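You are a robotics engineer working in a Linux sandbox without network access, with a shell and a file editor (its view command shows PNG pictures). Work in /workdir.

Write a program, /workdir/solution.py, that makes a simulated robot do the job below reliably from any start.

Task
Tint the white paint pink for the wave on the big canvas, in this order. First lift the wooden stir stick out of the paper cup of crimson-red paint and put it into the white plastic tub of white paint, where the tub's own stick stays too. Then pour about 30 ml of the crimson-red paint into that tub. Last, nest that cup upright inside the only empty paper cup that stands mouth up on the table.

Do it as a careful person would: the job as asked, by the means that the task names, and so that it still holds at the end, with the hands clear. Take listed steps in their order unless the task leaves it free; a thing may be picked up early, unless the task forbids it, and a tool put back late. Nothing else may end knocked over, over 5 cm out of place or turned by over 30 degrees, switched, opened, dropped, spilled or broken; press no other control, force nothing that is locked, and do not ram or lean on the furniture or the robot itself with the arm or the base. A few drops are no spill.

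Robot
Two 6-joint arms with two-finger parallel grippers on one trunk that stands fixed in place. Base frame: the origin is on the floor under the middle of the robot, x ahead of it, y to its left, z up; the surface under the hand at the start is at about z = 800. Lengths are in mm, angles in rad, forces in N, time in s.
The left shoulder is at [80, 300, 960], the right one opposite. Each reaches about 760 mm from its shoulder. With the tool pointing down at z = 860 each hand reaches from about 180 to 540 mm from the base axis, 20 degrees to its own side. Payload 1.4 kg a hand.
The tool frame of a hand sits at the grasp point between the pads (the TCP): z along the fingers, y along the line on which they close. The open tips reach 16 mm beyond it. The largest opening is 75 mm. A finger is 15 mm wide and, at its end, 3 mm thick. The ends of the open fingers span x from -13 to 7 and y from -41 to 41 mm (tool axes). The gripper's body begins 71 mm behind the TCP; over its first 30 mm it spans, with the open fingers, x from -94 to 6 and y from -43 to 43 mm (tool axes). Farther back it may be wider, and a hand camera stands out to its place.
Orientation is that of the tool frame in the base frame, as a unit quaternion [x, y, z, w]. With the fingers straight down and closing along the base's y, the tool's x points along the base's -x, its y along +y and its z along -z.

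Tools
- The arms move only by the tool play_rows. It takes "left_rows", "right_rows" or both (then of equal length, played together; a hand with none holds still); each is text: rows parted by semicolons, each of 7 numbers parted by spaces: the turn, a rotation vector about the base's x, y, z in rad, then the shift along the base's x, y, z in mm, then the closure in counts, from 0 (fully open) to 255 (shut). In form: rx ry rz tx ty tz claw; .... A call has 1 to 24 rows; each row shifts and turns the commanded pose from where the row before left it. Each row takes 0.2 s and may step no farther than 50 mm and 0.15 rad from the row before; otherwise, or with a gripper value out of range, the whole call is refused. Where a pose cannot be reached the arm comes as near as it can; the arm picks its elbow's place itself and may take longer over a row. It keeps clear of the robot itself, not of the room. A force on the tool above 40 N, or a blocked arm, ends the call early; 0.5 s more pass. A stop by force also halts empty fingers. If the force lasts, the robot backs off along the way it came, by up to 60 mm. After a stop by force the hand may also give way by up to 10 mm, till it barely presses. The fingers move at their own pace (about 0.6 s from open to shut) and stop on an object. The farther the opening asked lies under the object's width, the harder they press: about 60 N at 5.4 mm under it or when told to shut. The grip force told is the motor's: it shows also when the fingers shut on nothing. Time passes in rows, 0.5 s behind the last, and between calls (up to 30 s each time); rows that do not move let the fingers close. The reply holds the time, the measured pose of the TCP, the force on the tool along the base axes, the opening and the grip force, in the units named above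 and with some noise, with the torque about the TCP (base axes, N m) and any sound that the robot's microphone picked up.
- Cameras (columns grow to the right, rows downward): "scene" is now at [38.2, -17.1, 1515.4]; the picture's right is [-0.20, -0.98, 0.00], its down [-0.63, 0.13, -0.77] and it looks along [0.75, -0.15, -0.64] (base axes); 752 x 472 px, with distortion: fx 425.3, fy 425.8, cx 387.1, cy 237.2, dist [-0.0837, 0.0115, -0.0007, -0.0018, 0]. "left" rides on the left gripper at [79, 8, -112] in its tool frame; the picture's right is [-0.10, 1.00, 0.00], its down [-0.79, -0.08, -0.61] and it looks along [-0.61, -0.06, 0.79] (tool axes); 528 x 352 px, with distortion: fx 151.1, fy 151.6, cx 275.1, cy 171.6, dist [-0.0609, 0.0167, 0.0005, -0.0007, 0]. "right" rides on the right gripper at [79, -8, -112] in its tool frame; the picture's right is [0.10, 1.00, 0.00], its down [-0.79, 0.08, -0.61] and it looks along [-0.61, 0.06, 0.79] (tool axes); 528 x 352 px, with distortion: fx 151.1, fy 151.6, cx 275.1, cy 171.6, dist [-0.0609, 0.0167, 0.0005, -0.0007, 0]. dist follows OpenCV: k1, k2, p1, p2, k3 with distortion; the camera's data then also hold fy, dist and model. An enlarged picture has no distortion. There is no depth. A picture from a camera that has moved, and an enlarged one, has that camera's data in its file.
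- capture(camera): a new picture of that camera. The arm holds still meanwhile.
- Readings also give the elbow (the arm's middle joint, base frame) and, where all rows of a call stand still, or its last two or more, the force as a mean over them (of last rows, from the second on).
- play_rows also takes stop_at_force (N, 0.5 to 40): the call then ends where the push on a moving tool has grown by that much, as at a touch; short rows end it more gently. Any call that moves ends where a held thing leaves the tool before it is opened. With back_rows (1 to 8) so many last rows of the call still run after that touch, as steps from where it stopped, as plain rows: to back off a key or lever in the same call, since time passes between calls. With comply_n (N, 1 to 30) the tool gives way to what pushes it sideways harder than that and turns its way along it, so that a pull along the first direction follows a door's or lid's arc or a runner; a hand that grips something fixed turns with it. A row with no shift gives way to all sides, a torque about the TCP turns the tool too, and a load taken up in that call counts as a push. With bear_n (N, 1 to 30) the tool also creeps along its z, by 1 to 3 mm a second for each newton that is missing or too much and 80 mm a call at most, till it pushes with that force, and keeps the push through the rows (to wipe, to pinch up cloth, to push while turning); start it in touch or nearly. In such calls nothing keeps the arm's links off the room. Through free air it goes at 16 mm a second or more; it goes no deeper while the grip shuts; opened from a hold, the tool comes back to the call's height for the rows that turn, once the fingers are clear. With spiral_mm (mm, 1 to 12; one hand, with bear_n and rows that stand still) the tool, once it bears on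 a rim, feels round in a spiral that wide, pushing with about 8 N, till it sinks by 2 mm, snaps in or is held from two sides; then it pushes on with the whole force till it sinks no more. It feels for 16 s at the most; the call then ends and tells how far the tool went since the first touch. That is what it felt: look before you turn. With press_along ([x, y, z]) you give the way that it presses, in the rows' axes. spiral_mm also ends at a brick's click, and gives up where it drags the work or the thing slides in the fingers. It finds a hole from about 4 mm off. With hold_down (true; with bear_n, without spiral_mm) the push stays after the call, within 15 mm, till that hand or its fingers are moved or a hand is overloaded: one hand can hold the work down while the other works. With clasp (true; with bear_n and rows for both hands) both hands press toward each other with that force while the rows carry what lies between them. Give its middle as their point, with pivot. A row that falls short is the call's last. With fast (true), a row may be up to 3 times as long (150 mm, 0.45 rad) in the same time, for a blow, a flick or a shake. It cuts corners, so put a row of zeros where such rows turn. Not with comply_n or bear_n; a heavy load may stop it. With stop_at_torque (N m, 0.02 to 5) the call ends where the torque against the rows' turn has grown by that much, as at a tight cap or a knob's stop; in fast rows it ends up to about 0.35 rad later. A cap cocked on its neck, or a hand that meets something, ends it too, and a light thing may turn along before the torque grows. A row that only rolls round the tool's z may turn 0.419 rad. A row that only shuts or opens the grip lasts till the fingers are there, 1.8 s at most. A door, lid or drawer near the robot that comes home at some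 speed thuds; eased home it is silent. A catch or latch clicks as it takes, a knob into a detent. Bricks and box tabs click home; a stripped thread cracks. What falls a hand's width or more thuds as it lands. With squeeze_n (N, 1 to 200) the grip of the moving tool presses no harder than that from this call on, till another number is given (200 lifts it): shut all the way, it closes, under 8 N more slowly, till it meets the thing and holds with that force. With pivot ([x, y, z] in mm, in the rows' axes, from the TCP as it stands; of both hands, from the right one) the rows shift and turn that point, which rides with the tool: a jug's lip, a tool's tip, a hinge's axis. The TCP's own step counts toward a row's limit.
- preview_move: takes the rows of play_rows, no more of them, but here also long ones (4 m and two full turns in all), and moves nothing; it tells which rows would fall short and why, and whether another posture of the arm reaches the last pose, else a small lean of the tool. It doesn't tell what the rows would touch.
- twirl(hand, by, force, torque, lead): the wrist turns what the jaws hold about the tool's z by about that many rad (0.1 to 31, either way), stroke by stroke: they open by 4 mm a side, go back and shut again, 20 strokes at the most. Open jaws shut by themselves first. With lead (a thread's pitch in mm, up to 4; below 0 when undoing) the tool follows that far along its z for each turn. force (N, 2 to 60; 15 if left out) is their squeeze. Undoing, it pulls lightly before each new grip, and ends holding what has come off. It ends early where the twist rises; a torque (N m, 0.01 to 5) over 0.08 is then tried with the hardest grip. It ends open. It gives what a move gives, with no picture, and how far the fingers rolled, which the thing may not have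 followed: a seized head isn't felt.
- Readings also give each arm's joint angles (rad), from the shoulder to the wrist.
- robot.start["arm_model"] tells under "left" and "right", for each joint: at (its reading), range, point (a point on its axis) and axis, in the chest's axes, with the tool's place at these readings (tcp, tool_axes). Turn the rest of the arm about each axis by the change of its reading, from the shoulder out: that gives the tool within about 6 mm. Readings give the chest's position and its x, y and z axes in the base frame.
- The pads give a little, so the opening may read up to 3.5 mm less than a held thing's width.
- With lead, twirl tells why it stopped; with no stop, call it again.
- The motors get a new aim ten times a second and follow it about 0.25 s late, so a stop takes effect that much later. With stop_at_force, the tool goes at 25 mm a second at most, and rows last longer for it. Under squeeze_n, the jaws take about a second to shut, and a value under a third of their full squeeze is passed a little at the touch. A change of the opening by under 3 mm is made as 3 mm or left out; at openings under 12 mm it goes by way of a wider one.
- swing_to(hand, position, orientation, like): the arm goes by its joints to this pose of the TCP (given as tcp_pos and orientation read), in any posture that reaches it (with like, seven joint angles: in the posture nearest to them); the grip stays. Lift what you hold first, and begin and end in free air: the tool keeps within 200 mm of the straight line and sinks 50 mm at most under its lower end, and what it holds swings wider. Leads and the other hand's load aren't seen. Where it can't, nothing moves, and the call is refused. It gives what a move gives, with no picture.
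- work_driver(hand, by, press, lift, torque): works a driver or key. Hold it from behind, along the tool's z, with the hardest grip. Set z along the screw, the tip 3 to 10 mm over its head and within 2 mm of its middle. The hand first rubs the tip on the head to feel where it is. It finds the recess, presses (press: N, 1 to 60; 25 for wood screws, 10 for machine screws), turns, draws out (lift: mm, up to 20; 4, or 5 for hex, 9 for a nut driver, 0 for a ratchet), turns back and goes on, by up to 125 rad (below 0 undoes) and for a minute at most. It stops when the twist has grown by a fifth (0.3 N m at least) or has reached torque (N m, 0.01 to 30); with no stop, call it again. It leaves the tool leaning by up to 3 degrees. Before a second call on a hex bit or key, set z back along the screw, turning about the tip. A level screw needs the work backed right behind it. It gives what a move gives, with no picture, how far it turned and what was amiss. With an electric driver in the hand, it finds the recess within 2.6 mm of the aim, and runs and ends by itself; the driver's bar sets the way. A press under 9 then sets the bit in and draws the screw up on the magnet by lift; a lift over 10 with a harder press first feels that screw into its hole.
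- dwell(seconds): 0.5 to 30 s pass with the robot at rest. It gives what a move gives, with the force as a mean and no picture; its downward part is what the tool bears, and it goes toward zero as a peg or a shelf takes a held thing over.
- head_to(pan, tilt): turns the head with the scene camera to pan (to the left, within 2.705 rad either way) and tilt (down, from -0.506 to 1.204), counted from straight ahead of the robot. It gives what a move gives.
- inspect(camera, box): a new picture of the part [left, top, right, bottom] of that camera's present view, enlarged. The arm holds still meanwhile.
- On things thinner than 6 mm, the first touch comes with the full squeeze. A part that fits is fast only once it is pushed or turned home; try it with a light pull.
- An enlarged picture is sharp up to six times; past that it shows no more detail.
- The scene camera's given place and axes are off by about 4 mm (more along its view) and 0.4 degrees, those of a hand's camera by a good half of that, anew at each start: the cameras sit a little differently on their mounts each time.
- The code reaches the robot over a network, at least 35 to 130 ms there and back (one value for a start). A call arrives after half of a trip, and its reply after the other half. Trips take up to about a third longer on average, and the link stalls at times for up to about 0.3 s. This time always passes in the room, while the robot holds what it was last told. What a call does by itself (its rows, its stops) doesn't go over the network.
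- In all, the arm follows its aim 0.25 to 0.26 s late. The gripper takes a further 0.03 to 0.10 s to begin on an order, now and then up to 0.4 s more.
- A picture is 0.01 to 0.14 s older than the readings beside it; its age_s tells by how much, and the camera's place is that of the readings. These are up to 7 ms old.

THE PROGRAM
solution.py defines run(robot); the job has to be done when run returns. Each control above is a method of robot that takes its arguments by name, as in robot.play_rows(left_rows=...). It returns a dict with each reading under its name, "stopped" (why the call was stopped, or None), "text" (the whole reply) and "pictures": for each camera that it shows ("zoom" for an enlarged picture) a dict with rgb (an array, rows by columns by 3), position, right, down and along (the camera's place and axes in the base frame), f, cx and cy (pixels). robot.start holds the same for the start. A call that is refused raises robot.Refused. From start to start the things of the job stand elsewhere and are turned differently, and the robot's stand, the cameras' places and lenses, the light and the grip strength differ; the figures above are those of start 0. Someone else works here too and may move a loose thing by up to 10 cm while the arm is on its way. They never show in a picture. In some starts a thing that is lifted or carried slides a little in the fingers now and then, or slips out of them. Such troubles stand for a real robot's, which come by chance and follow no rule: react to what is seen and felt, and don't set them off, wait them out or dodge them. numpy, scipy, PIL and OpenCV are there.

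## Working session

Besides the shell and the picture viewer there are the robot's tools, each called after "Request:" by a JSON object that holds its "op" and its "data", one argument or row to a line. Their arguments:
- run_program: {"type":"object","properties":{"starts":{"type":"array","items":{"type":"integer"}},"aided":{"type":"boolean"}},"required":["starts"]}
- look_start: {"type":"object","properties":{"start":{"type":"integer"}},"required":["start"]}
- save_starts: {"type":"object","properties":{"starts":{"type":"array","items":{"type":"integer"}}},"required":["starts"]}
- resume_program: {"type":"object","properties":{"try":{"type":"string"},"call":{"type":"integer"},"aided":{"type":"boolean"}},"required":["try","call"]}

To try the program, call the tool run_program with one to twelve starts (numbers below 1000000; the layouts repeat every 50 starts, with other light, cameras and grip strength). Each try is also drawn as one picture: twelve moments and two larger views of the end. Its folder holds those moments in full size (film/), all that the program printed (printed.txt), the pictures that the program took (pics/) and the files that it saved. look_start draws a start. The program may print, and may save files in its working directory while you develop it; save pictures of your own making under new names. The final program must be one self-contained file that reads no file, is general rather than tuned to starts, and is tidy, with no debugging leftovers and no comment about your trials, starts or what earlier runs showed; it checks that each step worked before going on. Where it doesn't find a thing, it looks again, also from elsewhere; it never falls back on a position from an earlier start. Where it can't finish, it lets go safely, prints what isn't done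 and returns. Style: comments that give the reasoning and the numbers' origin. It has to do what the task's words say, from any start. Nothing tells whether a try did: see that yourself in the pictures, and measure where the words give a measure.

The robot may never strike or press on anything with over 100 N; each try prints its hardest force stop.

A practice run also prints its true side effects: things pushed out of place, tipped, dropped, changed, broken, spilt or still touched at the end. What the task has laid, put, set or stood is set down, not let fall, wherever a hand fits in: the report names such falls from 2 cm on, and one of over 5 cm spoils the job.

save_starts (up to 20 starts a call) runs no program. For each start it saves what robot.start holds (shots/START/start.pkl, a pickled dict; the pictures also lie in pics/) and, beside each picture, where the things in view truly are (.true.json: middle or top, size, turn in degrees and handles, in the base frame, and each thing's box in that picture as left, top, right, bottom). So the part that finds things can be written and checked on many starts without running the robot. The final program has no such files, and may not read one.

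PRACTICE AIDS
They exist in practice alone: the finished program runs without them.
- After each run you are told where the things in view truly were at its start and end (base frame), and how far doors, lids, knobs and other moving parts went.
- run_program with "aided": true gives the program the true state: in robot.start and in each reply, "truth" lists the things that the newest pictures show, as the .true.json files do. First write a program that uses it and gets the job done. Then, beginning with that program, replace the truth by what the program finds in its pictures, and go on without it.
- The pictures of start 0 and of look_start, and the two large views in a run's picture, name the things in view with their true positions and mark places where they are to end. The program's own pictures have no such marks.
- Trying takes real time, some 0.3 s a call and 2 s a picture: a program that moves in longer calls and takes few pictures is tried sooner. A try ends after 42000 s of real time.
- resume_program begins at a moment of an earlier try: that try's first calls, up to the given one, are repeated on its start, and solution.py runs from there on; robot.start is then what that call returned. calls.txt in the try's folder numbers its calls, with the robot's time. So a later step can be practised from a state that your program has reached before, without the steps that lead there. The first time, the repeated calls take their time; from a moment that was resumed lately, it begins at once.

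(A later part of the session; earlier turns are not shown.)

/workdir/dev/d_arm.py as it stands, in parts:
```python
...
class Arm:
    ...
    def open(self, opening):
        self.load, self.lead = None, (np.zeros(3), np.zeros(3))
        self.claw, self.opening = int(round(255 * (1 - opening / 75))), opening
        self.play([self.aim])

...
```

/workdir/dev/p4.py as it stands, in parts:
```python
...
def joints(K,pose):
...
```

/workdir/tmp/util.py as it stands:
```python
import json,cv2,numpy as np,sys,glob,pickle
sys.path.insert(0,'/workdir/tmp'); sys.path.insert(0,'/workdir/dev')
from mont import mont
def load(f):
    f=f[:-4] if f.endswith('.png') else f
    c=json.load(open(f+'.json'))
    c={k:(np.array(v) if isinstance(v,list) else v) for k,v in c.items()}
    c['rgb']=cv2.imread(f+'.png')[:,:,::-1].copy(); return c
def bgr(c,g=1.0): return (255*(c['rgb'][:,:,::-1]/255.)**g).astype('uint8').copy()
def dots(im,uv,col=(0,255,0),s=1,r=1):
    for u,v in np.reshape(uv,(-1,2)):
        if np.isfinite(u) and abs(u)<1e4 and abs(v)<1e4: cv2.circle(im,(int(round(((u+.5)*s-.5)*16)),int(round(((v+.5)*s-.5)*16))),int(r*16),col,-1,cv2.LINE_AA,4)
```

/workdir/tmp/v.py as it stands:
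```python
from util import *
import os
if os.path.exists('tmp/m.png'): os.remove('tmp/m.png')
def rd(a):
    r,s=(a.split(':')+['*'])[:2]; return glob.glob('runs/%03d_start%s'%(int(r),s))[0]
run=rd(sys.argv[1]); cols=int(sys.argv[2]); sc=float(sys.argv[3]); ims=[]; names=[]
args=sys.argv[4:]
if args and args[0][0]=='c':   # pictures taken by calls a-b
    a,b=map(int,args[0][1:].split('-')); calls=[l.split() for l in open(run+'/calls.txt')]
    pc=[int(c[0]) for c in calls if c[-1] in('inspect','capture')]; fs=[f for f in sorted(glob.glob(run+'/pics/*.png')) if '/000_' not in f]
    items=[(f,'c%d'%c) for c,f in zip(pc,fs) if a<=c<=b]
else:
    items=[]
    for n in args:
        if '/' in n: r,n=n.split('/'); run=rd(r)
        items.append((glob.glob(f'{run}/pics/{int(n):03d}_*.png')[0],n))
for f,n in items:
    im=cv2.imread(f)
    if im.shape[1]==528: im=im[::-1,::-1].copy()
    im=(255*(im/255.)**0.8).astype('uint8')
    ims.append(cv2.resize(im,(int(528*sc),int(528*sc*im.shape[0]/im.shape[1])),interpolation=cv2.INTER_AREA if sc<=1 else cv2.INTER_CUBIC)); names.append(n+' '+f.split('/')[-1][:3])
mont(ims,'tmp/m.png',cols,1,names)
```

View /workdir/runs/039_start53/film.png

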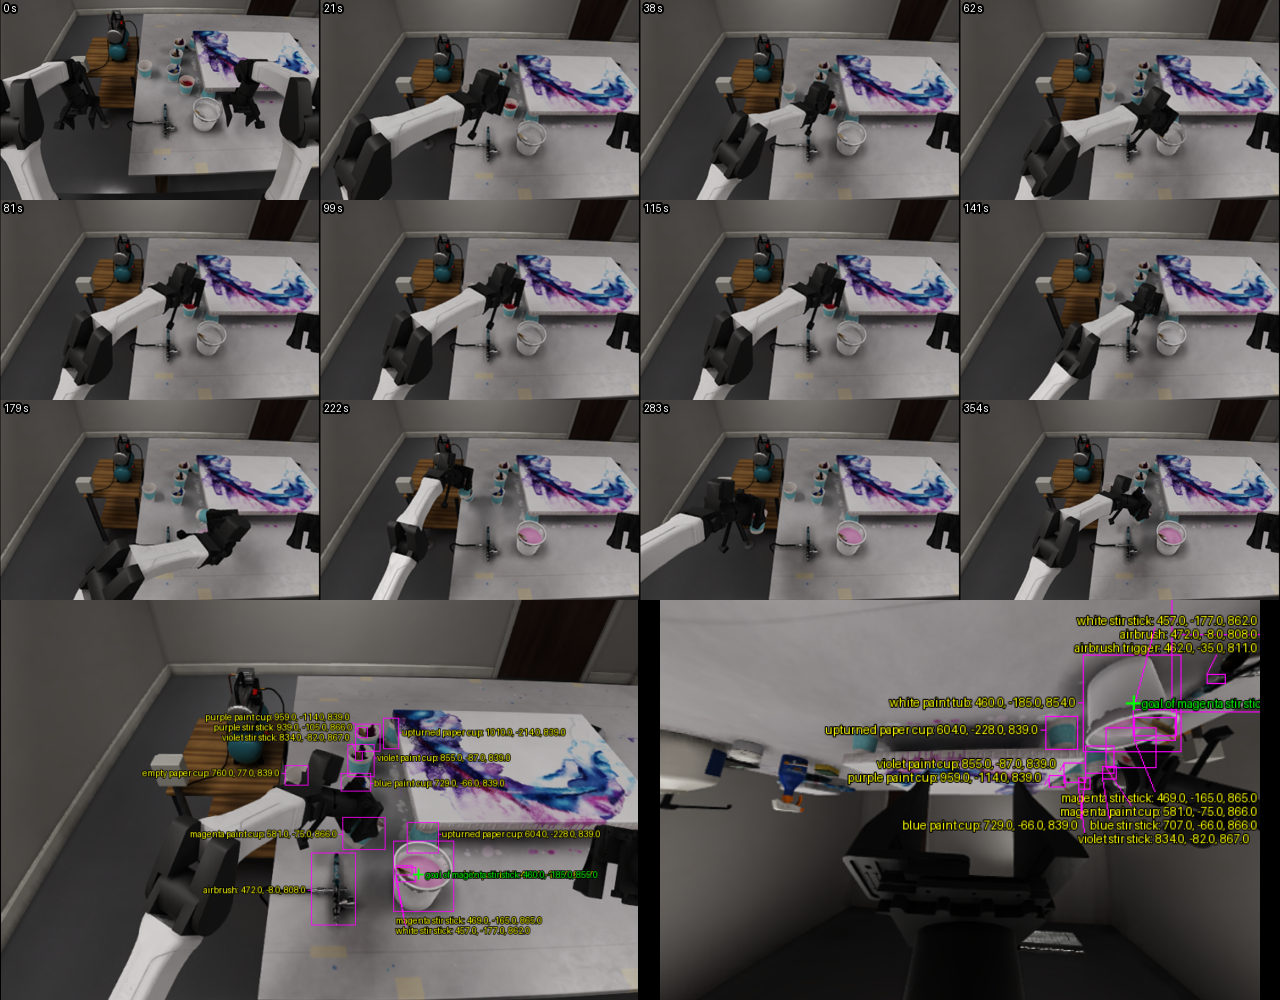

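```bash
cd /workdir; cat > tmp/j.py <<'EOF'
import json,numpy as np,sys,glob
np.set_printoptions(suppress=True,precision=0,linewidth=220)
r,s=sys.argv[1].split(':'); a,b=int(sys.argv[2]),int(sys.argv[3])
for l in open(f'runs/{int(r):03d}_start{s}/joints.txt'):
    d=json.loads(l)
    if a<=d['n']<=b:
        A=lambda k:np.array(d[k])
        print(d['n'],d['side'][0],d['rows'],'goal',np.array(d['goal'][0]),'c-g',A('cp')-d['goal'][0],'r-g',A('rp')-d['goal'][0],'st',A('stretch'),'w',A('ways').astype(int),'e',1e3*(A('cmd')-A('read')),'mv',1e3*(A('read')-A('before')),'S' if d['short'] else '')
EOF
python3 tmp/j.py 39:53 154 215; sed -n 155,176p runs/039_start53/calls.txt; awk '$1>=110 && $1<=125' runs/039_start53/log.txt | grep -v weak | cut -c1-200
```

```text
155 l 7 goal [ 447. -181. 1016.] c-g [ 2.  3. 12.] r-g [1. 0. 1.] st [65. 65.] w [ 1 -1  1  1 -1 -1] e [  3. -21.   4.  -3.  -1.  -3.] mv [  72. -108.   -2.  185. -239. -344.] 
157 l 17 goal [ 447. -181. 1016.] c-g [ 2.  1. 14.] r-g [1. 1. 1.] st [85. 84.] w [ 1 -1  1 -1 -1 -1] e [  5. -18.   6. -25. -12.  -4.] mv [ 177. -124.  146.  -67. -546. -608.] 
158 l 2 goal [ 448. -180. 1032.] c-g [ 3.  1. 19.] r-g [ 0.  0. -1.] st [76. 78.] w [ 1 -1 -1  1 -1 -1] e [  4. -20. -18.  -1.  -2.   0.] mv [  2.  -9. -41.  48.  -2.  -5.] 
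159 l 23 goal [ 705.   68. 1032.] c-g [4. 2. 3.] r-g [1. 1. 6.] st [7. 7.] w [ 1  1 -1  1  1 -1] e [  2.  16. -18.   1.   5.  -3.] mv [ 555.  423. -779.  383.  -18.  -74.] 
162 l 6 goal [ 640.   91. 1033.] c-g [ 1.  2. 10.] r-g [ 2.  1. -8.] st [71. 67.] w [ 1 -1  1 -1  1  1] e [  1. -36.  27. -42.   4.   4.] mv [  -1. -383.  694. -283.    5.    6.] 
167 l 12 goal [ 722.   90. 1003.] c-g [ 1. -0.  4.] r-g [-4. -1. -6.] st [16. 18.] w [ 1  1 -1  1 -1  1] e [  5.  10. -35.  -5. -10.   8.] mv [  63.  374. -510.  106. -175.  178.] 
168 l 3 goal [ 722.   90. 1003.] c-g [4. 1. 6.] r-g [ 2. -0.  7.] st [13. 14.] w [ 1  1 -1  1 -1  1] e [  3.  11. -10.  -5.  -3.   5.] mv [  5.  18. -63.  13. -10.   7.] 
169 l 2 goal [ 722.   90. 1003.] c-g [4. 2. 4.] r-g [1. 1. 6.] st [12. 12.] w [ 1  1 -1  1  1  1] e [ 3. 11. -6. -9.  0.  3.] mv [ -2.  10. -30.  39.  12.   1.] 
172 l 6 goal [746.  79. 984.] c-g [ 3. -3.  6.] r-g [ 5. -1. 20.] st [6. 5.] w [-1  1 -1 -1  1 -1] e [-2.  8. 18. -0. -0. -1.] mv [  -9.  139. -152.  -99.    4.  -15.] 
174 l 1 goal [746.  79. 984.] c-g [ -7.   2. -20.] r-g [ -6.   1. -19.] st [6. 6.] w [-1 -1  1  1 -1 -1] e [ 1.  0.  2.  2. -1.  0.] mv [-1. -0. -2. -2.  1. -0.] 
175 r 1 goal [746.  79. 984.] c-g [-426. -509.   56.] r-g [-427. -508.   55.] st [202. 203.] w [-1 -1  1 -1  1 -1] e [ 3.  1. -2. -4. -3.  1.] mv [ 1. -1.  0. -2. -2.  1.] 
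177 l 1 goal [ 714.   88. 1037.] c-g [  8.  -5. -65.] r-g [  8.  -6. -79.] st [6. 6.] w [-1 -1 -1  1 -1 -1] e [  0. -27.  15. -11.   0.   1.] mv [ -0.  27. -15.  11.  -0.  -1.] 
178 r 1 goal [ 714.   88. 1037.] c-g [-394. -519.    3.] r-g [-396. -518.    2.] st [202. 203.] w [-1 -1  1 -1  1 -1] e [ 3.  1. -2. -4. -3.  1.] mv [0. 0. 0. 0. 0. 0.] 
180 l 1 goal [ 688.   94. 1040.] c-g [ -7.  -0. -14.] r-g [ -7.  -0. -22.] st [5. 5.] w [-1 -1 -1  1 -1 -1] e [ 0. -6. -9.  0. -2. -0.] mv [-0.  6.  9. -0.  2.  0.] 
181 r 1 goal [ 688.   94. 1040.] c-g [-368. -524.   -0.] r-g [-369. -524.   -1.] st [202. 203.] w [-1 -1  1 -1  1 -1] e [ 3.  1. -2. -4. -3.  1.] mv [0. 0. 0. 0. 0. 0.] 
183 l 1 goal [ 666.   99. 1042.] c-g [ -7.  -1. -37.] r-g [ -2.  -2. -32.] st [5. 5.] w [-1 -1  1  1 -1 -1] e [-1.  3. -4. 26. -2.  1.] mv [  1.  -3.   4. -26.   2.  -1.] 
184 r 1 goal [ 666.   99. 1042.] c-g [-347. -529.   -2.] r-g [-348. -528.   -3.] st [202. 203.] w [-1 -1  1 -1  1 -1] e [ 3.  1. -2. -4. -3.  1.] mv [0. 0. 0. 0. 0. 0.] 
185 l 4 goal [ 644.  104. 1043.] c-g [-6. -2.  8.] r-g [ -8.   1. -13.] st [2. 6.] w [-1 -1  1  1 -1 -1] e [  -2.   28. -115.   46.   -5.    0.] mv [  1. -79.  20. 121.  -4.   0.] 
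187 l 1 goal [ 485.  265. 1051.] c-g [ 147. -157.  -33.] r-g [ 148. -158.  -36.] st [5. 5.] w [ 1 -1  1 -1  1 -1] e [  2.  -1. -10.  11.  -0.  -1.] mv [ -2.   1.  10. -11.   0.   1.] 
188 r 1 goal [ 485.  265. 1051.] c-g [-165. -695.  -11.] r-g [-166. -695.  -12.] st [202. 203.] w [-1 -1  1 -1  1 -1] e [ 3.  1. -2. -4. -3.  1.] mv [0. 0. 0. 0. 0. 0.] 
189 l 4 goal [ 612.  113. 1045.] c-g [-4.  4.  7.] r-g [-10.   3. -19.] st [2. 5.] w [ 1 -1  1  1  1 -1] e [   3.   15. -110.   30.    2.   -0.] mv [  2. -51.  -1. 138.  -0.   1.] 
190 l 14 goal [ 468.  271. 1048.] c-g [-3.  1.  6.] r-g [ -8.   1. -27.] st [165. 171.] w [ 1 -1  1 -1 -1  1] e [  1. -47. -30. -16.   3.  -0.] mv [ 252. -940. 1400. -587.   72.  -28.] 
191 l 14 goal [ 334.  425. 1071.] c-g [-4. -1.  2.] r-g [-11.  -1. -32.] st [246. 257.] w [ 1 -1  1  1 -1  1] e [ -7. -29. -50. -26.  -6. -32.] mv [ 692. -549.  413.  -17. -327.  160.] 
192 l 1 goal [ 334.  425. 1071.] c-g [-4. -1.  2.] r-g [-11.  -1. -32.] st [246. 257.] w [ 1 -1  1  1 -1  1] e [ -7. -29. -50. -26.  -6. -32.] mv [0. 0. 0. 0. 0. 0.] 
193 r 1 goal [ 334.  425. 1071.] c-g [ -14. -855.  -31.] r-g [ -15. -855.  -32.] st [202. 203.] w [-1 -1  1 -1  1 -1] e [ 3.  1. -2. -4. -3.  1.] mv [0. 0. 0. 0. 0. 0.] 
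194 l 1 goal [ 334.  425. 1071.] c-g [-4. -1.  2.] r-g [-11.  -1. -32.] st [246. 257.] w [ 1 -1  1  1 -1  1] e [ -7. -28. -50. -26.  -5. -32.] mv [ 0. -0.  1. -0. -0.  0.] 
195 r 1 goal [ 334.  425. 1071.] c-g [ -14. -855.  -31.] r-g [ -15. -855.  -32.] st [202. 203.] w [-1 -1  1 -1  1 -1] e [ 3.  1. -2. -4. -3.  1.] mv [0. 0. 0. 0. 0. 0.] 
204 l 19 goal [ 451.  164. 1038.] c-g [ 9. -1. 22.] r-g [ -1.   1. -16.] st [205. 217.] w [-1  1 -1 -1 -1  1] e [  7. -23. -55. -21. -18.   5.] mv [-941.  460. -186. -342.  268.  -73.] 
205 l 19 goal [ 580.  -96. 1036.] c-g [ 6. -1. 14.] r-g [  2.   1. -10.] st [2. 4.] w [-1  1 -1  1 -1  1] e [ 12.  16. -79.  -2. -47. -13.] mv [ -288.  1161. -1667.   561.  -282.   295.] 
206 l 8 goal [580. -96. 919.] c-g [ 6.  3. 10.] r-g [ -1.  -2. -34.] st [46. 43.] w [ 1  1  1 -1 -1 -1] e [ 17. -79.  33. -42. -16. -19.] mv [   2.  -15.  584. -543.  -30.   -4.] 
207 l 4 goal [580. -96. 919.] c-g [ 8.  4. 26.] r-g [ -2.   5. -22.] st [56. 56.] w [ 1 -1  1 -1 -1 -1] e [ 18. -57.   3. -70. -44. -33.] mv [  14.  -63.  115. -114.  -11.  -50.] 
208 l 3 goal [580. -96. 919.] c-g [11. -1. 31.] r-g [ 1.  1. -9.] st [50. 52.] w [ 1 -1 -1  1 -1 -1] e [ 16. -34. -15. -57. -41. -31.] mv [  1.  -3. -33.  14. -17.   1.] 
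209 l 1 goal [580. -96. 919.] c-g [11. -1. 31.] r-g [ 1.  1. -9.] st [50. 52.] w [ 1 -1 -1  1 -1 -1] e [ 15. -35. -14. -57. -37. -33.] mv [ 1.  1. -2.  0. -4.  2.] 
210 r 1 goal [580. -96. 919.] c-g [-261. -334.  120.] r-g [-262. -333.  119.] st [202. 203.] w [-1 -1  1 -1  1 -1] e [ 3.  1. -2. -4. -3.  1.] mv [ 0.  0. -0.  0.  0.  0.] 
211 l 1 goal [580. -96. 919.] c-g [11. -1. 31.] r-g [ 1.  1. -9.] st [50. 52.] w [ 1 -1 -1  1 -1 -1] e [ 15. -35. -13. -58. -37. -33.] mv [-0.  0. -1.  0.  0. -0.] 
212 r 1 goal [580. -96. 919.] c-g [-261. -334.  120.] r-g [-262. -333.  119.] st [202. 203.] w [-1 -1  1 -1  1 -1] e [ 3.  1. -2. -4. -3.  1.] mv [0. 0. 0. 0. 0. 0.] 
213 l 9 goal [ 581.  -95. 1037.] c-g [ 9. -1. 14.] r-g [ -1.  -0. -24.] st [ 7. 13.] w [ 1  1 -1  1 -1 -1] e [  15.   21. -118.    1.  -35.  -20.] mv [  -3.    5. -446.  477.    6.    5.] 
214 l 19 goal [ 457.  165. 1042.] c-g [ 6.  0. 18.] r-g [ -1.  -3. -19.] st [216. 224.] w [ 1 -1  1  1  1 -1] e [ 12. -42. -39. -15.  -3.  -7.] mv [  296. -1080.  1484.  -491.   284.  -287.] 
215 l 19 goal [ 334.  425. 1071.] c-g [ 9. -2. 21.] r-g [ -0.  -3. -17.] st [238. 253.] w [ 1  1 -1  1 -1  1] e [-14. -16. -67. -28.  12. -45.] mv [ 928. -450.  131.  390. -273.   42.] 
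155 186.7 s play_rows
156 188.8 s dwell
157 192.8 s play_rows
158 193.9 s play_rows
159 199.2 s play_rows
160 199.3 s inspect
161 199.6 s inspect
162 204.3 s play_rows
163 204.4 s inspect
164 206.5 s dwell
165 206.6 s inspect
166 207.1 s inspect
167 210.4 s play_rows
168 211.6 s play_rows
169 212.6 s play_rows
170 214.3 s dwell
171 214.4 s inspect
172 216.7 s play_rows
173 217.7 s play_rows
174 218.7 s play_rows
175 219.5 s play_rows
176 221.1 s play_rows
110   load cup [51.7  0.4 38.6] [ -0.2 -28. ] w 60.6
111    TRUTH magenta paint cup [588.0, -95.0, 972.0] 93.0 3 [931.0, 1013.0]
112    TRUTH magenta paint cup [477.0, -166.0, 965.0] 66.0 1 [925.0, 1005.0]
112 reach l [ 454.3 -162.3 1005.8] az-51 p28 miss [ -2.    1.8 -14.4] tw [1.7 1.4 0.1] lead [ 1.5 -1.8 11.3] slack 73
113   load cup [51.   0.8 39.2] [ -0.  -28.4] w 60.6
114    TRUTH magenta paint cup [494.0, -160.0, 995.0] 73.0 47 [935.0, 1054.0]
114 reach l [ 453.5 -162.6 1007.6] az-26 p26 miss [-0.9 -2.   2.3] tw [-0.4 -0.1 -0.2] lead [ 2.2 -0.2  9.5] slack 54
116   sight [-13.9  -9.7  -2.6] ax [1.  1.9] off [  6.7  17.  -25.9] twist [6.8 3.1 0.1] tcp-base [ 13.4  20.6 213.5]
117    TRUTH magenta paint cup [484.0, -160.0, 966.0] 72.0 45 [907.0, 1025.0]
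117 reach l [ 453.5 -162.6  989.6] az-26 p26 miss [-0.2  0.9 -2.2] tw [ 0.2 -0.1  0.1] lead [ 2.2 -0.2  9.5] slack 69
119   sight [ 0.  -0.8  1.3] ax [ 0.1 -0.1] off [  6.4  18.  -27.2] twist [6.8 3.  0.1] tcp-base [  3.4  22.  185. ]
120   load cup [50.5  1.2 39.1] [  0.3 -28.9] w 60.6
121    TRUTH magenta paint cup [487.0, -163.0, 971.0] 75.0 52 [912.0, 1030.0]
```

```bash
cd /workdir; ls runs/039_start53/film; python3 tmp/v.py 039:53 3 0.75 c160-171; python3 - <<'EOF'
import cv2,glob,numpy as np
fs=sorted(glob.glob('/workdir/runs/039_start53/film/*'))
ims=[cv2.imread(f) for f in fs[9:12]]
print([i.shape for i in ims])
a=cv2.imread('/workdir/tmp/m.png'); b=np.hstack([cv2.resize((255*(i/255.)**.7).astype('uint8'),(594,373)) for i in ims[:2]])
cv2.imwrite('/workdir/tmp/m.png',np.vstack([a[:,:1188],b]))
EOF
head -c 1500 runs/039_start53/printed.txt
```

```text
00_0s.png
01_21s.png
02_38s.png
03_62s.png
04_81s.png
05_99s.png
06_115s.png
07_141s.png
08_179s.png
09_222s.png
10_283s.png
11_354s.png
[(400, 640, 3), (400, 640, 3), (400, 640, 3)]
Setback: the red pot was moved
Setback: the red pot was moved
Setback: stopped in row 3 (left hand): the force on the tool passed its limit at 40 N (the readings are from after the stop); the commanded pose is now the measured one
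Setback: stopped in row 5 (left hand): the force on the tool passed its limit at 40 N (the readings are from after the stop); the commanded pose is now the measured one
Setback: stopped in row 7 (left hand): the force on the tool passed its limit at 40 N (the readings are from after the stop); the commanded pose is now the measured one
Setback: stopped in row 3 (left hand): the force on the tool passed its limit at 40 N (the readings are from after the stop); the commanded pose is now the measured one
Setback: stopped in row 2 (left hand): the force on the tool passed its limit at 40 N (the readings are from after the stop); the commanded pose is now the measured one
Setback: the left arm fell short
Setback: the left arm fell short
Setback: the left arm fell short
Not done: the cup is not nested
shut l 14.5 [585.7 -94.6 905.8] az-28 p25
release stick [ 476.7 -182.2  808.8] tilt 20.2
TROUBLE 61 the red pot was moved
TROUBLE 74 the red pot was moved
shut l 60.6 [ 621.7 -116.   863.7] az-24 p28
meter: paint 84 poured 0 tilt 66.4 (nom 65.0) true 67 0 1 2 2 4 7 7 13 16 21 22 24 24 23 25 28 32
poured 32.3
STOPPED stopped in row 3 (left hand): the force on the tool passed its limit at 40 N (the readings are from after the stop); the commanded pose is now t
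```

View /workdir/tmp/m.png

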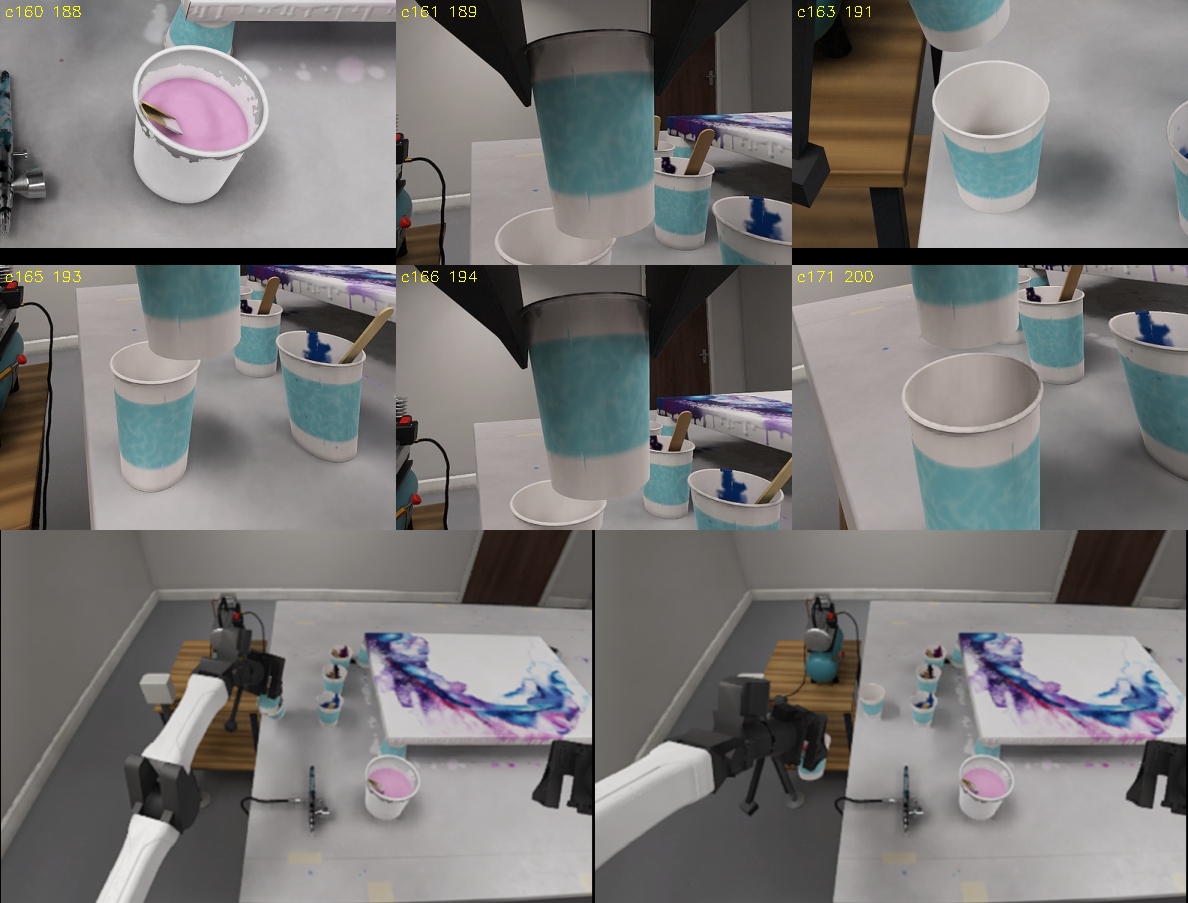

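```bash
cd /workdir && cat mk.sh && wc -l dev/*.py && cat dev/a_geom.py dev/d_arm.py
```

```text
cd /workdir; cat dev/a_geom.py dev/b_vision.py dev/c_space.py dev/d_arm.py dev/e_plan.py dev/f_job.py $1 > solution.py; python3 -c "import ast;ast.parse(open('solution.py').read())"; wc -l solution.py
  179 dev/a_geom.py
   37 dev/arm0.py
  452 dev/b_vision.py
  128 dev/c_space.py
  237 dev/d_arm.py
   19 dev/dbg.py
   36 dev/e1.py
  181 dev/e_plan.py
  364 dev/f_job.py
   48 dev/kin.py
   60 dev/p1.py
   44 dev/p2.py
   37 dev/p3.py
   28 dev/p4.py
   24 dev/p5.py
   84 dev/z_dbg.py
 1958 total
from functools import lru_cache, partial

import cv2
import numpy as np
from scipy.ndimage import gaussian_filter1d, map_coordinates, maximum_filter1d
from scipy.spatial.transform import Rotation

rad = np.radians
UP = np.array([0.0, 0.0, 1.0])

# Sizes of the things in mm, measured in enlarged pictures.
TABLE = 800.0
CUP_H, CUP_R0, CUP_FLARE = 78.0, 25.4, 0.125    # wall radius = CUP_R0 + CUP_FLARE * height
CUP_FLOOR = 4.5
CUP_WIDTH = 70.0                                # between the fingers, before it gives
CUP_BAND = (15.6, 60.1)                         # heights of the teal band's edges
CUP_BEAD = (35.6, 76.3)                         # radius and height of the rolled rim's middle
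NESTED = 29.0                                   # how far one cup stands out of another
TUB_H, TUB_R0, TUB_FLARE = 108.0, 44.0, 0.098
TUB_BEAD = (57.3, 106.0)
STICK_L, STICK_W = 150.0, 15.0
# A stick at rest has its foot in the pot's far corner and lies on the rim: the foot's place along
# its lean, the foot's height, the slope and the length that shows bare from any side.
STICK_IN_CUP, STICK_IN_TUB = (-22.0, 5.6, rad(55), 55.0), (-39.7, 4.4, rad(49), 32.0)
# A finger's inner and outer outline as its camera sees them, in tool axes at the full opening.
FINGER_EDGES = (((-11.2, 37.5, 10), (-38.5, 37.5, -30), 1), ((6, 41.1, 12), (6, 42.9, 2), -1))
CANVAS_SIZE = (487.0, 615.0)                    # as seen from the head, with its near side
CANVAS_TOP = TABLE + 108.0                      # a 30 mm frame on upturned cups
OVERHEAD = TABLE + 142.0                        # the sticks' tops, at 130, are the tallest things
CLUTTER_TOP = TABLE + 32.0                      # the airbrush, the tallest thing that lies flat

MAP_STEP = 3.0                                  # the table as a map: cell (i, j) lies at MAP[i, j]
MAP = np.stack(np.meshgrid(np.arange(150, 1300, MAP_STEP), np.arange(-900, 700, MAP_STEP), [0.0], indexing="ij"), -1)[:, :, 0]


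# ---------------------------------------------------------------- geometry

def unit(v):
    v = np.asarray(v, float)
    return v / np.linalg.norm(v, axis=-1, keepdims=True)


def turn(vector):
    return Rotation.from_rotvec(vector).as_matrix()


def turn_vector(matrix):
    return Rotation.from_matrix(matrix).as_rotvec()


def turn_onto(a, b):
    """The least turn that takes direction a to direction b."""
    axis = np.cross(a, b)
    sine = np.linalg.norm(axis)
    return turn(axis / max(sine, 1e-12) * np.arctan2(sine, np.dot(a, b)))


def heading(angle):
    angle = np.asarray(angle, float)
    return np.stack([np.cos(angle), np.sin(angle), 0 * angle], -1)


def bearing(v):
    return np.arctan2(v[..., 1], v[..., 0])


def tool_axes(azimuth, pitch):
    """Fingers toward azimuth, dipped by pitch, closing level, the camera below them."""
    z = heading(azimuth) * np.cos(pitch) - UP * np.sin(pitch)
    y = heading(azimuth + np.pi / 2)
    return np.column_stack([np.cross(y, z), y, z])


def tilting(azimuth, angle):
    """The turn that leans an upright thing's top toward azimuth."""
    return turn(angle * heading(azimuth + np.pi / 2))


def between(a, b, fractions):
    """Poses (position, axes) on the straight way from pose a to pose b."""
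    v = turn_vector(b[1] @ a[1].T)
    return [(a[0] + t * (b[0] - a[0]), turn(t * v) @ a[1]) for t in fractions]


def shifted(pose, by):
    return pose[0] + by, pose[1]


def turned(pose, matrix, pivot):
    return pivot + matrix @ (pose[0] - pivot), matrix @ pose[1]


def to_rectangle(points, middle, azimuth, size):
    """How far points lie beside a level rectangle; negative inside it."""
    d = points - middle
    return np.maximum(np.abs(d @ heading(azimuth)) - size[0] / 2, np.abs(d @ heading(azimuth + np.pi / 2)) - size[1] / 2)


def project(view, points):
    d = np.asarray(points, float) - view["position"]
    depth = np.maximum(d @ view["along"], 1e-3)
    x, y = d @ view["right"] / depth, d @ view["down"] / depth
    if "dist" in view:
        k1, k2, p1, p2, k3 = view["dist"]
        r2 = np.minimum(x * x + y * y, 6.0)     # the lens formula holds only inside the picture
        s = 1 + r2 * (k1 + r2 * (k2 + r2 * k3))
        x, y = (x * s + 2 * p1 * x * y + p2 * (r2 + 2 * x * x),
                y * s + 2 * p2 * x * y + p1 * (r2 + 2 * y * y))
    return np.stack([view["cx"] + view["f"] * x, view["cy"] + view.get("fy", view["f"]) * y], -1)


def rays(view, pixels):
    pixels = np.asarray(pixels, float)
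    lens = np.array([[view["f"], 0, view["cx"]], [0, view.get("fy", view["f"]), view["cy"]], [0, 0, 1]])
    xy = cv2.undistortPoints(pixels.reshape(-1, 1, 2), lens, np.asarray(view.get("dist", np.zeros(5)), float))
    xy = xy.reshape(pixels.shape)
    return unit(view["along"] + xy[..., :1] * view["right"] + xy[..., 1:] * view["down"])


def on_level(view, pixels, z):
    d = rays(view, pixels)
    return view["position"] + d * ((z - view["position"][2]) / d[..., 2:])


class Kinematics:
    """Closed-form joint angles of one arm: a swivel, three parallel hinges, wrist yaw and roll."""

    def __init__(self, start, side):
        model = start["arm_model"][side]
        point = np.array(model["point"]) + start["chest position"]
        tcp = np.array(model["tcp"]) + start["chest position"]
        x, _, z = np.array(model["tool_axes"])
        self.swivel = point[0]
        self.shoulder = np.array([np.linalg.norm((point[1] - point[0])[:2]), point[1][2]])
        self.upper = np.linalg.norm(point[3] - point[1])
        self.fore = np.linalg.norm(point[4] - point[3])
        # The last two axes cross in the wrist's middle.
        self.wrist = np.array([(point[6] - tcp) @ x, 0.0, (point[5] - tcp) @ z])
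        self.link = (point[5] - point[4]) @ z
        fore = point[4] - point[3]
        self.crook = model["at"][1] + model["at"][3] - np.arctan2(np.hypot(*fore[:2]), fore[2])
        self.limits = np.array(model["range"])[[1, 3, 4, 5, 6]]

    def solve(self, poses):
        """Joint angles (pose, joint), and how far the arm could still stretch in mm."""
        p, axes = np.array([q[0] for q in poses]), np.array([q[1] for q in poses])
        w = p + axes @ self.wrist - self.swivel * [1, 1, 0]
        out = heading(bearing(w))
        across = np.cross(UP, out)
        z = axes[:, :, 2]
        dip = np.arctan2((z * out).sum(1), z[:, 2]) % (2 * np.pi)
        yaw = np.arcsin(np.clip((z * across).sum(1), -1, 1))
        flat = unit(across - z * (z * across).sum(1, keepdims=True))
        roll = np.arctan2((flat * axes[:, :, 0]).sum(1), (flat * axes[:, :, 1]).sum(1))
        r = np.hypot(w[:, 0], w[:, 1]) - self.shoulder[0] - self.link * np.sin(dip)
        h = w[:, 2] - self.shoulder[1] - self.link * np.cos(dip)
        span, a, b = np.hypot(r, h), self.upper, self.fore
        bend = np.arccos(np.clip((span ** 2 - a * a - b * b) / (2 * a * b), -1, 1))
        lean = np.arctan2(r, h) - np.arctan2(b * np.sin(bend), a + b * np.cos(bend))
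        elbow = bend + self.crook
        return np.stack([bearing(w), lean, elbow, dip - lean - elbow, np.pi / 2 + yaw, roll], 1), a + b - span

    def slack(self, poses):
        """How far each pose lies inside the arm's range in mm; 0.1 rad to a joint's end counts as 20."""
        q, stretch = self.solve(poses)
        room = np.minimum(q[:, 1:] - self.limits[:, 0], self.limits[:, 1] - q[:, 1:]).min(1)
        return np.minimum(stretch, 200 * room)

    def place(self, q):
        """The pose for six joint angles as solve counts them."""
        out, across = heading(q[0]), heading(q[0] + np.pi / 2)
        dip = q[1] + q[2] + q[3]
        w = self.swivel * [1, 1, 0] + self.shoulder[0] * out + self.shoulder[1] * UP
        for length, angle in ((self.upper, q[1]), (self.fore, q[1] + q[2] - self.crook), (self.link, dip)):
            w = w + length * (np.sin(angle) * out + np.cos(angle) * UP)
        z = np.sin(dip) * out + np.cos(dip) * UP
        axes = np.column_stack([np.cross(across, z), across, z])
        axes = axes @ turn([np.pi / 2 - q[4], 0, 0]) @ turn([0, 0, q[5]])
        return w - axes @ self.wrist, axes


# ---------------------------------------------------------------- moving

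SQUEEZE = 7.5       # N; at half of that a tilted cup swings round in the fingers


class Trouble(Exception):
    """A step did not work as planned."""


class Arm:
    """One arm, moved in poses of the room.

    The motors' readings are some mm and degrees off the truth. `offset` and `twist` hold that
    error as the hand's camera last measured it, and every pose is converted through them.
    """

    def __init__(self, robot, side):
        self.robot, self.side = robot, side
        self.kinematics = Kinematics(robot.start, side)
        self.offset, self.twist = np.zeros(3), np.eye(3)
        self.lead, self.ways = (np.zeros(3), np.zeros(3)), np.zeros(6)
        self.claw, self.opening = 0, 75
        self.take(robot.start)
        self.command = self.aim = self.read
        self.camera = robot.start["pictures"][side]
        self.camera_from = self.read
        self.mount = np.zeros(3)
        self.load = None

    def take(self, reply):
        self.reply = reply
        self.read = (np.array(reply[self.side + "_tcp_pos"], float),
                     Rotation.from_quat(reply[self.side + "_orientation"]).as_matrix())
        self.width = reply[self.side + "_gripper_width"]

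    @property
    def pose(self):
        return self.read[0] + self.offset, self.twist @ self.read[1]

    def as_read(self, pose):
        return pose[0] - self.offset, self.twist.T @ pose[1]

    def slack(self, poses):
        return self.kinematics.slack([self.as_read(p) for p in poses])

    def azimuths(self, point, step=5):
        """The ways in which the fingers may point at a place: the wrist swings 60 degrees each way."""
        return bearing(point - self.kinematics.swivel) + rad(np.arange(-60, 61, step))

    def swing(self, azimuth, point):
        return azimuth - bearing(point - self.kinematics.swivel)

    def raised(self, pose, z):
        """The pose lifted to height z, and drawn toward the shoulder as far as the reach asks."""
        back = heading(bearing(self.kinematics.swivel - pose[0]))
        poses = [shifted(pose, max(z - pose[0][2], 0) * UP + by * back) for by in range(0, 120, 3)]
        slack = self.slack(poses)
        return poses[np.argmax(slack >= min(6, slack.max()))]

    def overhead(self, pose):
        """The pose raised till the hand and what it holds pass over everything on the table."""
        balls = np.vstack([hand_balls(self.side, 75)] + ([self.load.balls] if self.load else []))
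        return self.raised(pose, OVERHEAD - (balls[:, :3] @ pose[1][2] - balls[:, 3]).min())

    def costs(self, ways, obstacles, balls):
        """For ways of equally many poses: how near each comes to the reach's end and to obstacles.

        The cost is 1 for a gap of 8 mm or with no reach to spare, and endless for a gap under
        2 mm or out of reach.
        """
        costs = np.full(len(ways), np.inf)
        slack = self.slack([pose for way in ways for pose in way]).reshape(len(ways), -1).min(1) if ways else costs
        near = np.flatnonzero(slack >= 0)
        if len(near):
            gap = clearance(obstacles, [pose for i in near for pose in ways[i]], balls).reshape(len(near), -1).min(1)
            costs[near] = np.where(gap > 2, np.exp(-slack[near] / 8) + np.exp((8 - gap.clip(0)) / 7), np.inf)
        return costs

    def against_friction(self, pose, before, after):
        """The command for a pose: each joint is led by its dead band, the way it has to go.

        The bands are 90 % of what back-and-forth moves show (rad); the shoulder's grows with the
        arm's reach. Led by more, a joint would overshoot.
        """
        self.ways = np.where(np.abs(after - before) > 0.001, np.sign(after - before), self.ways)
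        reach = np.linalg.norm((pose[0] - self.kinematics.swivel)[:2])
        bands = np.array([3.3, 0.02 * reach, 8.5, 7.0, 5.0, 4.7]) * 1e-3
        plain, led = self.kinematics.place(after), self.kinematics.place(after + self.ways * bands)
        return (pose[0] + led[0] - plain[0] + self.lead[0], turn(self.lead[1]) @ led[1] @ plain[1].T @ pose[1])

    def play(self, commands, **options):
        """Sends poses as rows; a step that is too long for one row (50 mm, 0.15 rad) is split."""
        rows, last = [], self.command
        for p, axes in commands:
            step = np.r_[turn_vector(axes @ last[1].T), p - last[0]]
            parts = 1 + int(max(np.linalg.norm(step[:3]) / 0.148, np.linalg.norm(step[3:]) / 49.5))
            rows += [" ".join("%.5f" % v for v in step / parts) + " %d" % self.claw] * parts
            last = p, axes
        for first in range(0, len(rows), 24):
            self.take(self.robot.play_rows(**{self.side + "_rows": "; ".join(rows[first:first + 24])}, **options))
            if self.reply["stopped"]:
                self.command = self.aim = self.read
                raise Trouble(str(self.reply["stopped"]))
        # At the end of its reach, as after a stop, the robot goes on from where the hand is.
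        short = any("out of reach" in key for key in self.reply) or np.linalg.norm(turn_vector(last[1] @ self.read[1].T)) > 0.15
        self.command, self.aim = self.read if short else last, last

    def go(self, *poses, pace=35.0, **options):
        """Through the poses, easing in and out; pace is the longest row in mm (300 mm to 1 rad)."""
        knots = [self.read] + [self.as_read(p) for p in poses]
        if self.kinematics.slack(knots[1:]).min() < -15:
            raise Trouble("the %s arm does not reach so far" % self.side)
        lengths = [max(np.linalg.norm(b[0] - a[0]), 300 * np.linalg.norm(turn_vector(b[1] @ a[1].T)), 1e-6)
                   for a, b in zip(knots, knots[1:])]
        ends = np.r_[0, np.cumsum(lengths)]
        calls = int(np.ceil(ends[-1] / (17 * pace)))
        count = int(np.ceil(ends[-1] / calls / pace * 1.33)) + 1
        speeds = np.minimum(1, 4 * np.minimum(np.arange(count) + 0.5, count - 0.5 - np.arange(count)) / count)
        for call in range(calls):
            way = [self.read]
            for s in (call + np.cumsum(speeds) / speeds.sum()) * ends[-1] / calls:
                i = min(np.searchsorted(ends, s, "right") - 1, len(lengths) - 1)
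                way += between(knots[i], knots[i + 1], [(s - ends[i]) / lengths[i]])
            q = self.kinematics.solve(way)[0]
            self.play([self.against_friction(*step) for step in zip(way[1:], q, q[1:])], **options)

    def reach(self, *poses, within=1.5, tries=3, height=1.0, **options):
        """Goes there and makes up for what is left, mostly the sag under the load, by a lasting lead.

        A miss in height counts by the share `height`. Near full stretch the hand comes to rest up
        to 10 mm high or low by chance, and to chase that would only make it hop.
        """
        most = 20 if self.load else 7           # a miss that outlasts such a lead is something in the way
        for _ in range(tries):
            self.go(*poses, **options)
            poses, goal = poses[-1:], self.as_read(poses[-1])
            miss, twist = (goal[0] - self.read[0]) * [1, 1, height], turn_vector(goal[1] @ self.read[1].T)
            if np.linalg.norm(miss) < within and np.linalg.norm(twist) < 0.008 * within:
                break
            self.lead = np.clip(self.lead[0] + 0.8 * miss, -most, most), np.clip(self.lead[1] + 0.8 * twist, -0.05, 0.05)
        if np.linalg.norm(miss) > (7 if tries > 1 and np.abs(self.lead[0]).max() == most else 30):
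            raise Trouble("the %s arm fell short" % self.side)

    def rest(self, seconds=1.2):
        """After a move the hand sinks through the gears' play for about a second, unseen by the motors."""
        self.take(self.robot.dwell(seconds=seconds))

    def open(self, opening):
        self.load, self.lead = None, (np.zeros(3), np.zeros(3))
        self.claw, self.opening = int(round(255 * (1 - opening / 75))), opening
        self.play([self.aim])

    def travel(self, goal, **options):
        """Up, across and down to goal, each as a move of its own so that no corner is cut."""
        pace = 22.0 if self.load else 40.0
        for pose in (self.overhead(self.pose), self.overhead(goal)):
            if np.linalg.norm(pose[0] - self.pose[0]) > 4 and np.linalg.norm(pose[0] - goal[0]) > 4:
                self.go(pose, pace=pace)
        self.reach(goal, pace=pace, **options)

    def shut(self):
        """A gentle grip closes slowly, so this waits till the fingers stand."""
        self.claw = 255
        for _ in range(6):
            before = self.width
            self.play([self.aim], squeeze_n=SQUEEZE)
            if abs(self.width - before) < 0.4:
                break

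    def grasp(self, kind, foot, axis):
        self.shut()
        load = Load(kind, self.pose, foot, axis)
        if not load.narrowest < self.width < 71:
            raise Trouble("the fingers missed the " + kind)
        self.load = load

    def placed(self, view, pose, read):
        """A view that this hand's camera gave at the reading `read`, for the hand at a true pose."""
        view, moved = dict(view), pose[1] @ read[1].T
        view["position"] = pose[0] + moved @ (view["position"] - read[0]) + pose[1] @ self.mount
        for key in ("right", "down", "along"):
            view[key] = moved @ view[key]
        return view

    def view_from(self, pose, screens=()):
        """How the camera would see from a pose."""
        return dict(self.placed(self.camera, pose, self.camera_from), screens=screens)

    def look(self, point, radius, screens=()):
        """An enlarged picture of the ball round a point of the room."""
        picture = enlarge(self.robot, self.side, self.view_from(self.pose), point, radius)
        return dict(self.placed(picture, self.pose, self.read), screens=screens)

    def viewpoint(self, pose, pot, screens):
        """The pose drawn back till the camera, which looks upward past the fingers, shows the pot well."""
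        ways = heading(bearing(np.array([pose[1][:, 2], pot.base - self.kinematics.swivel])))
        poses = [shifted(pose, -back * way) for back in range(0, 150, 10) for way in ways]
        worth = [pot.share_shown(self.view_from(p, screens)) - np.linalg.norm(p[0] - pose[0]) / 1000 for p in poses]
        return poses[np.argmax(worth + np.minimum(self.slack(poses) - 5, 0) / 10)]

    def calibrate(self):
        """The camera sits up to 4 mm off its given place; its view of the open fingers tells how."""
        shift, seen = finger_shift(self.look(self.pose[0] - 10 * self.pose[1][:, 2], 48), self.pose)
        if seen > 0.7:
            self.mount = self.mount - shift

    def correct(self, seen, seen_axis, base):
        """Takes the readings' error from an upright thing that was seen elsewhere than it stands."""
        self.offset = self.offset + misplaced(self.pose[0], seen, seen_axis, base)
        self.twist = turn_onto(seen_axis, UP) @ self.twist


class Load:
    """A stick or cup as it sits in a hand: its foot and its upward axis in the tool frame."""

    def __init__(self, kind, hand, foot, axis):
        self.kind, self.foot, self.axis = kind, hand[1].T @ (foot - hand[0]), hand[1].T @ axis
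        self.standing = turn_onto(self.axis, UP)
        self.narrowest = 5 if kind == "stick" else 45       # fingers that are closer hold nothing
        self.by_rim = -self.foot @ self.axis > CUP_H - 3    # a cup that has slid so far falls when tilted
        if kind == "stick":
            points, size = self.foot + np.linspace(3, 120, 14)[:, None] * self.axis, 5.0
        else:
            heights = np.array([[1.0], [25.0], [50.0], [77.0]])
            points, size = ring(self.foot, self.axis, cup_radius(heights), heights, rad(np.arange(0, 360, 24)),
                                np.array([0, 1e3, 0])).reshape(-1, 3), 1.0
        self.balls = np.c_[points, np.full(len(points), size)]

    def place(self, hand):
        return hand[0] + hand[1] @ self.foot, hand[1] @ self.axis

    def hand(self, foot, azimuth, tilt=np.eye(3)):
        """The hand's pose that has it upright with the fingers toward azimuth, then tilted about its foot."""
        axes = tilt @ turn(UP * (azimuth - bearing(self.standing[:, 2]))) @ self.standing
        return foot - axes @ self.foot, axes
```

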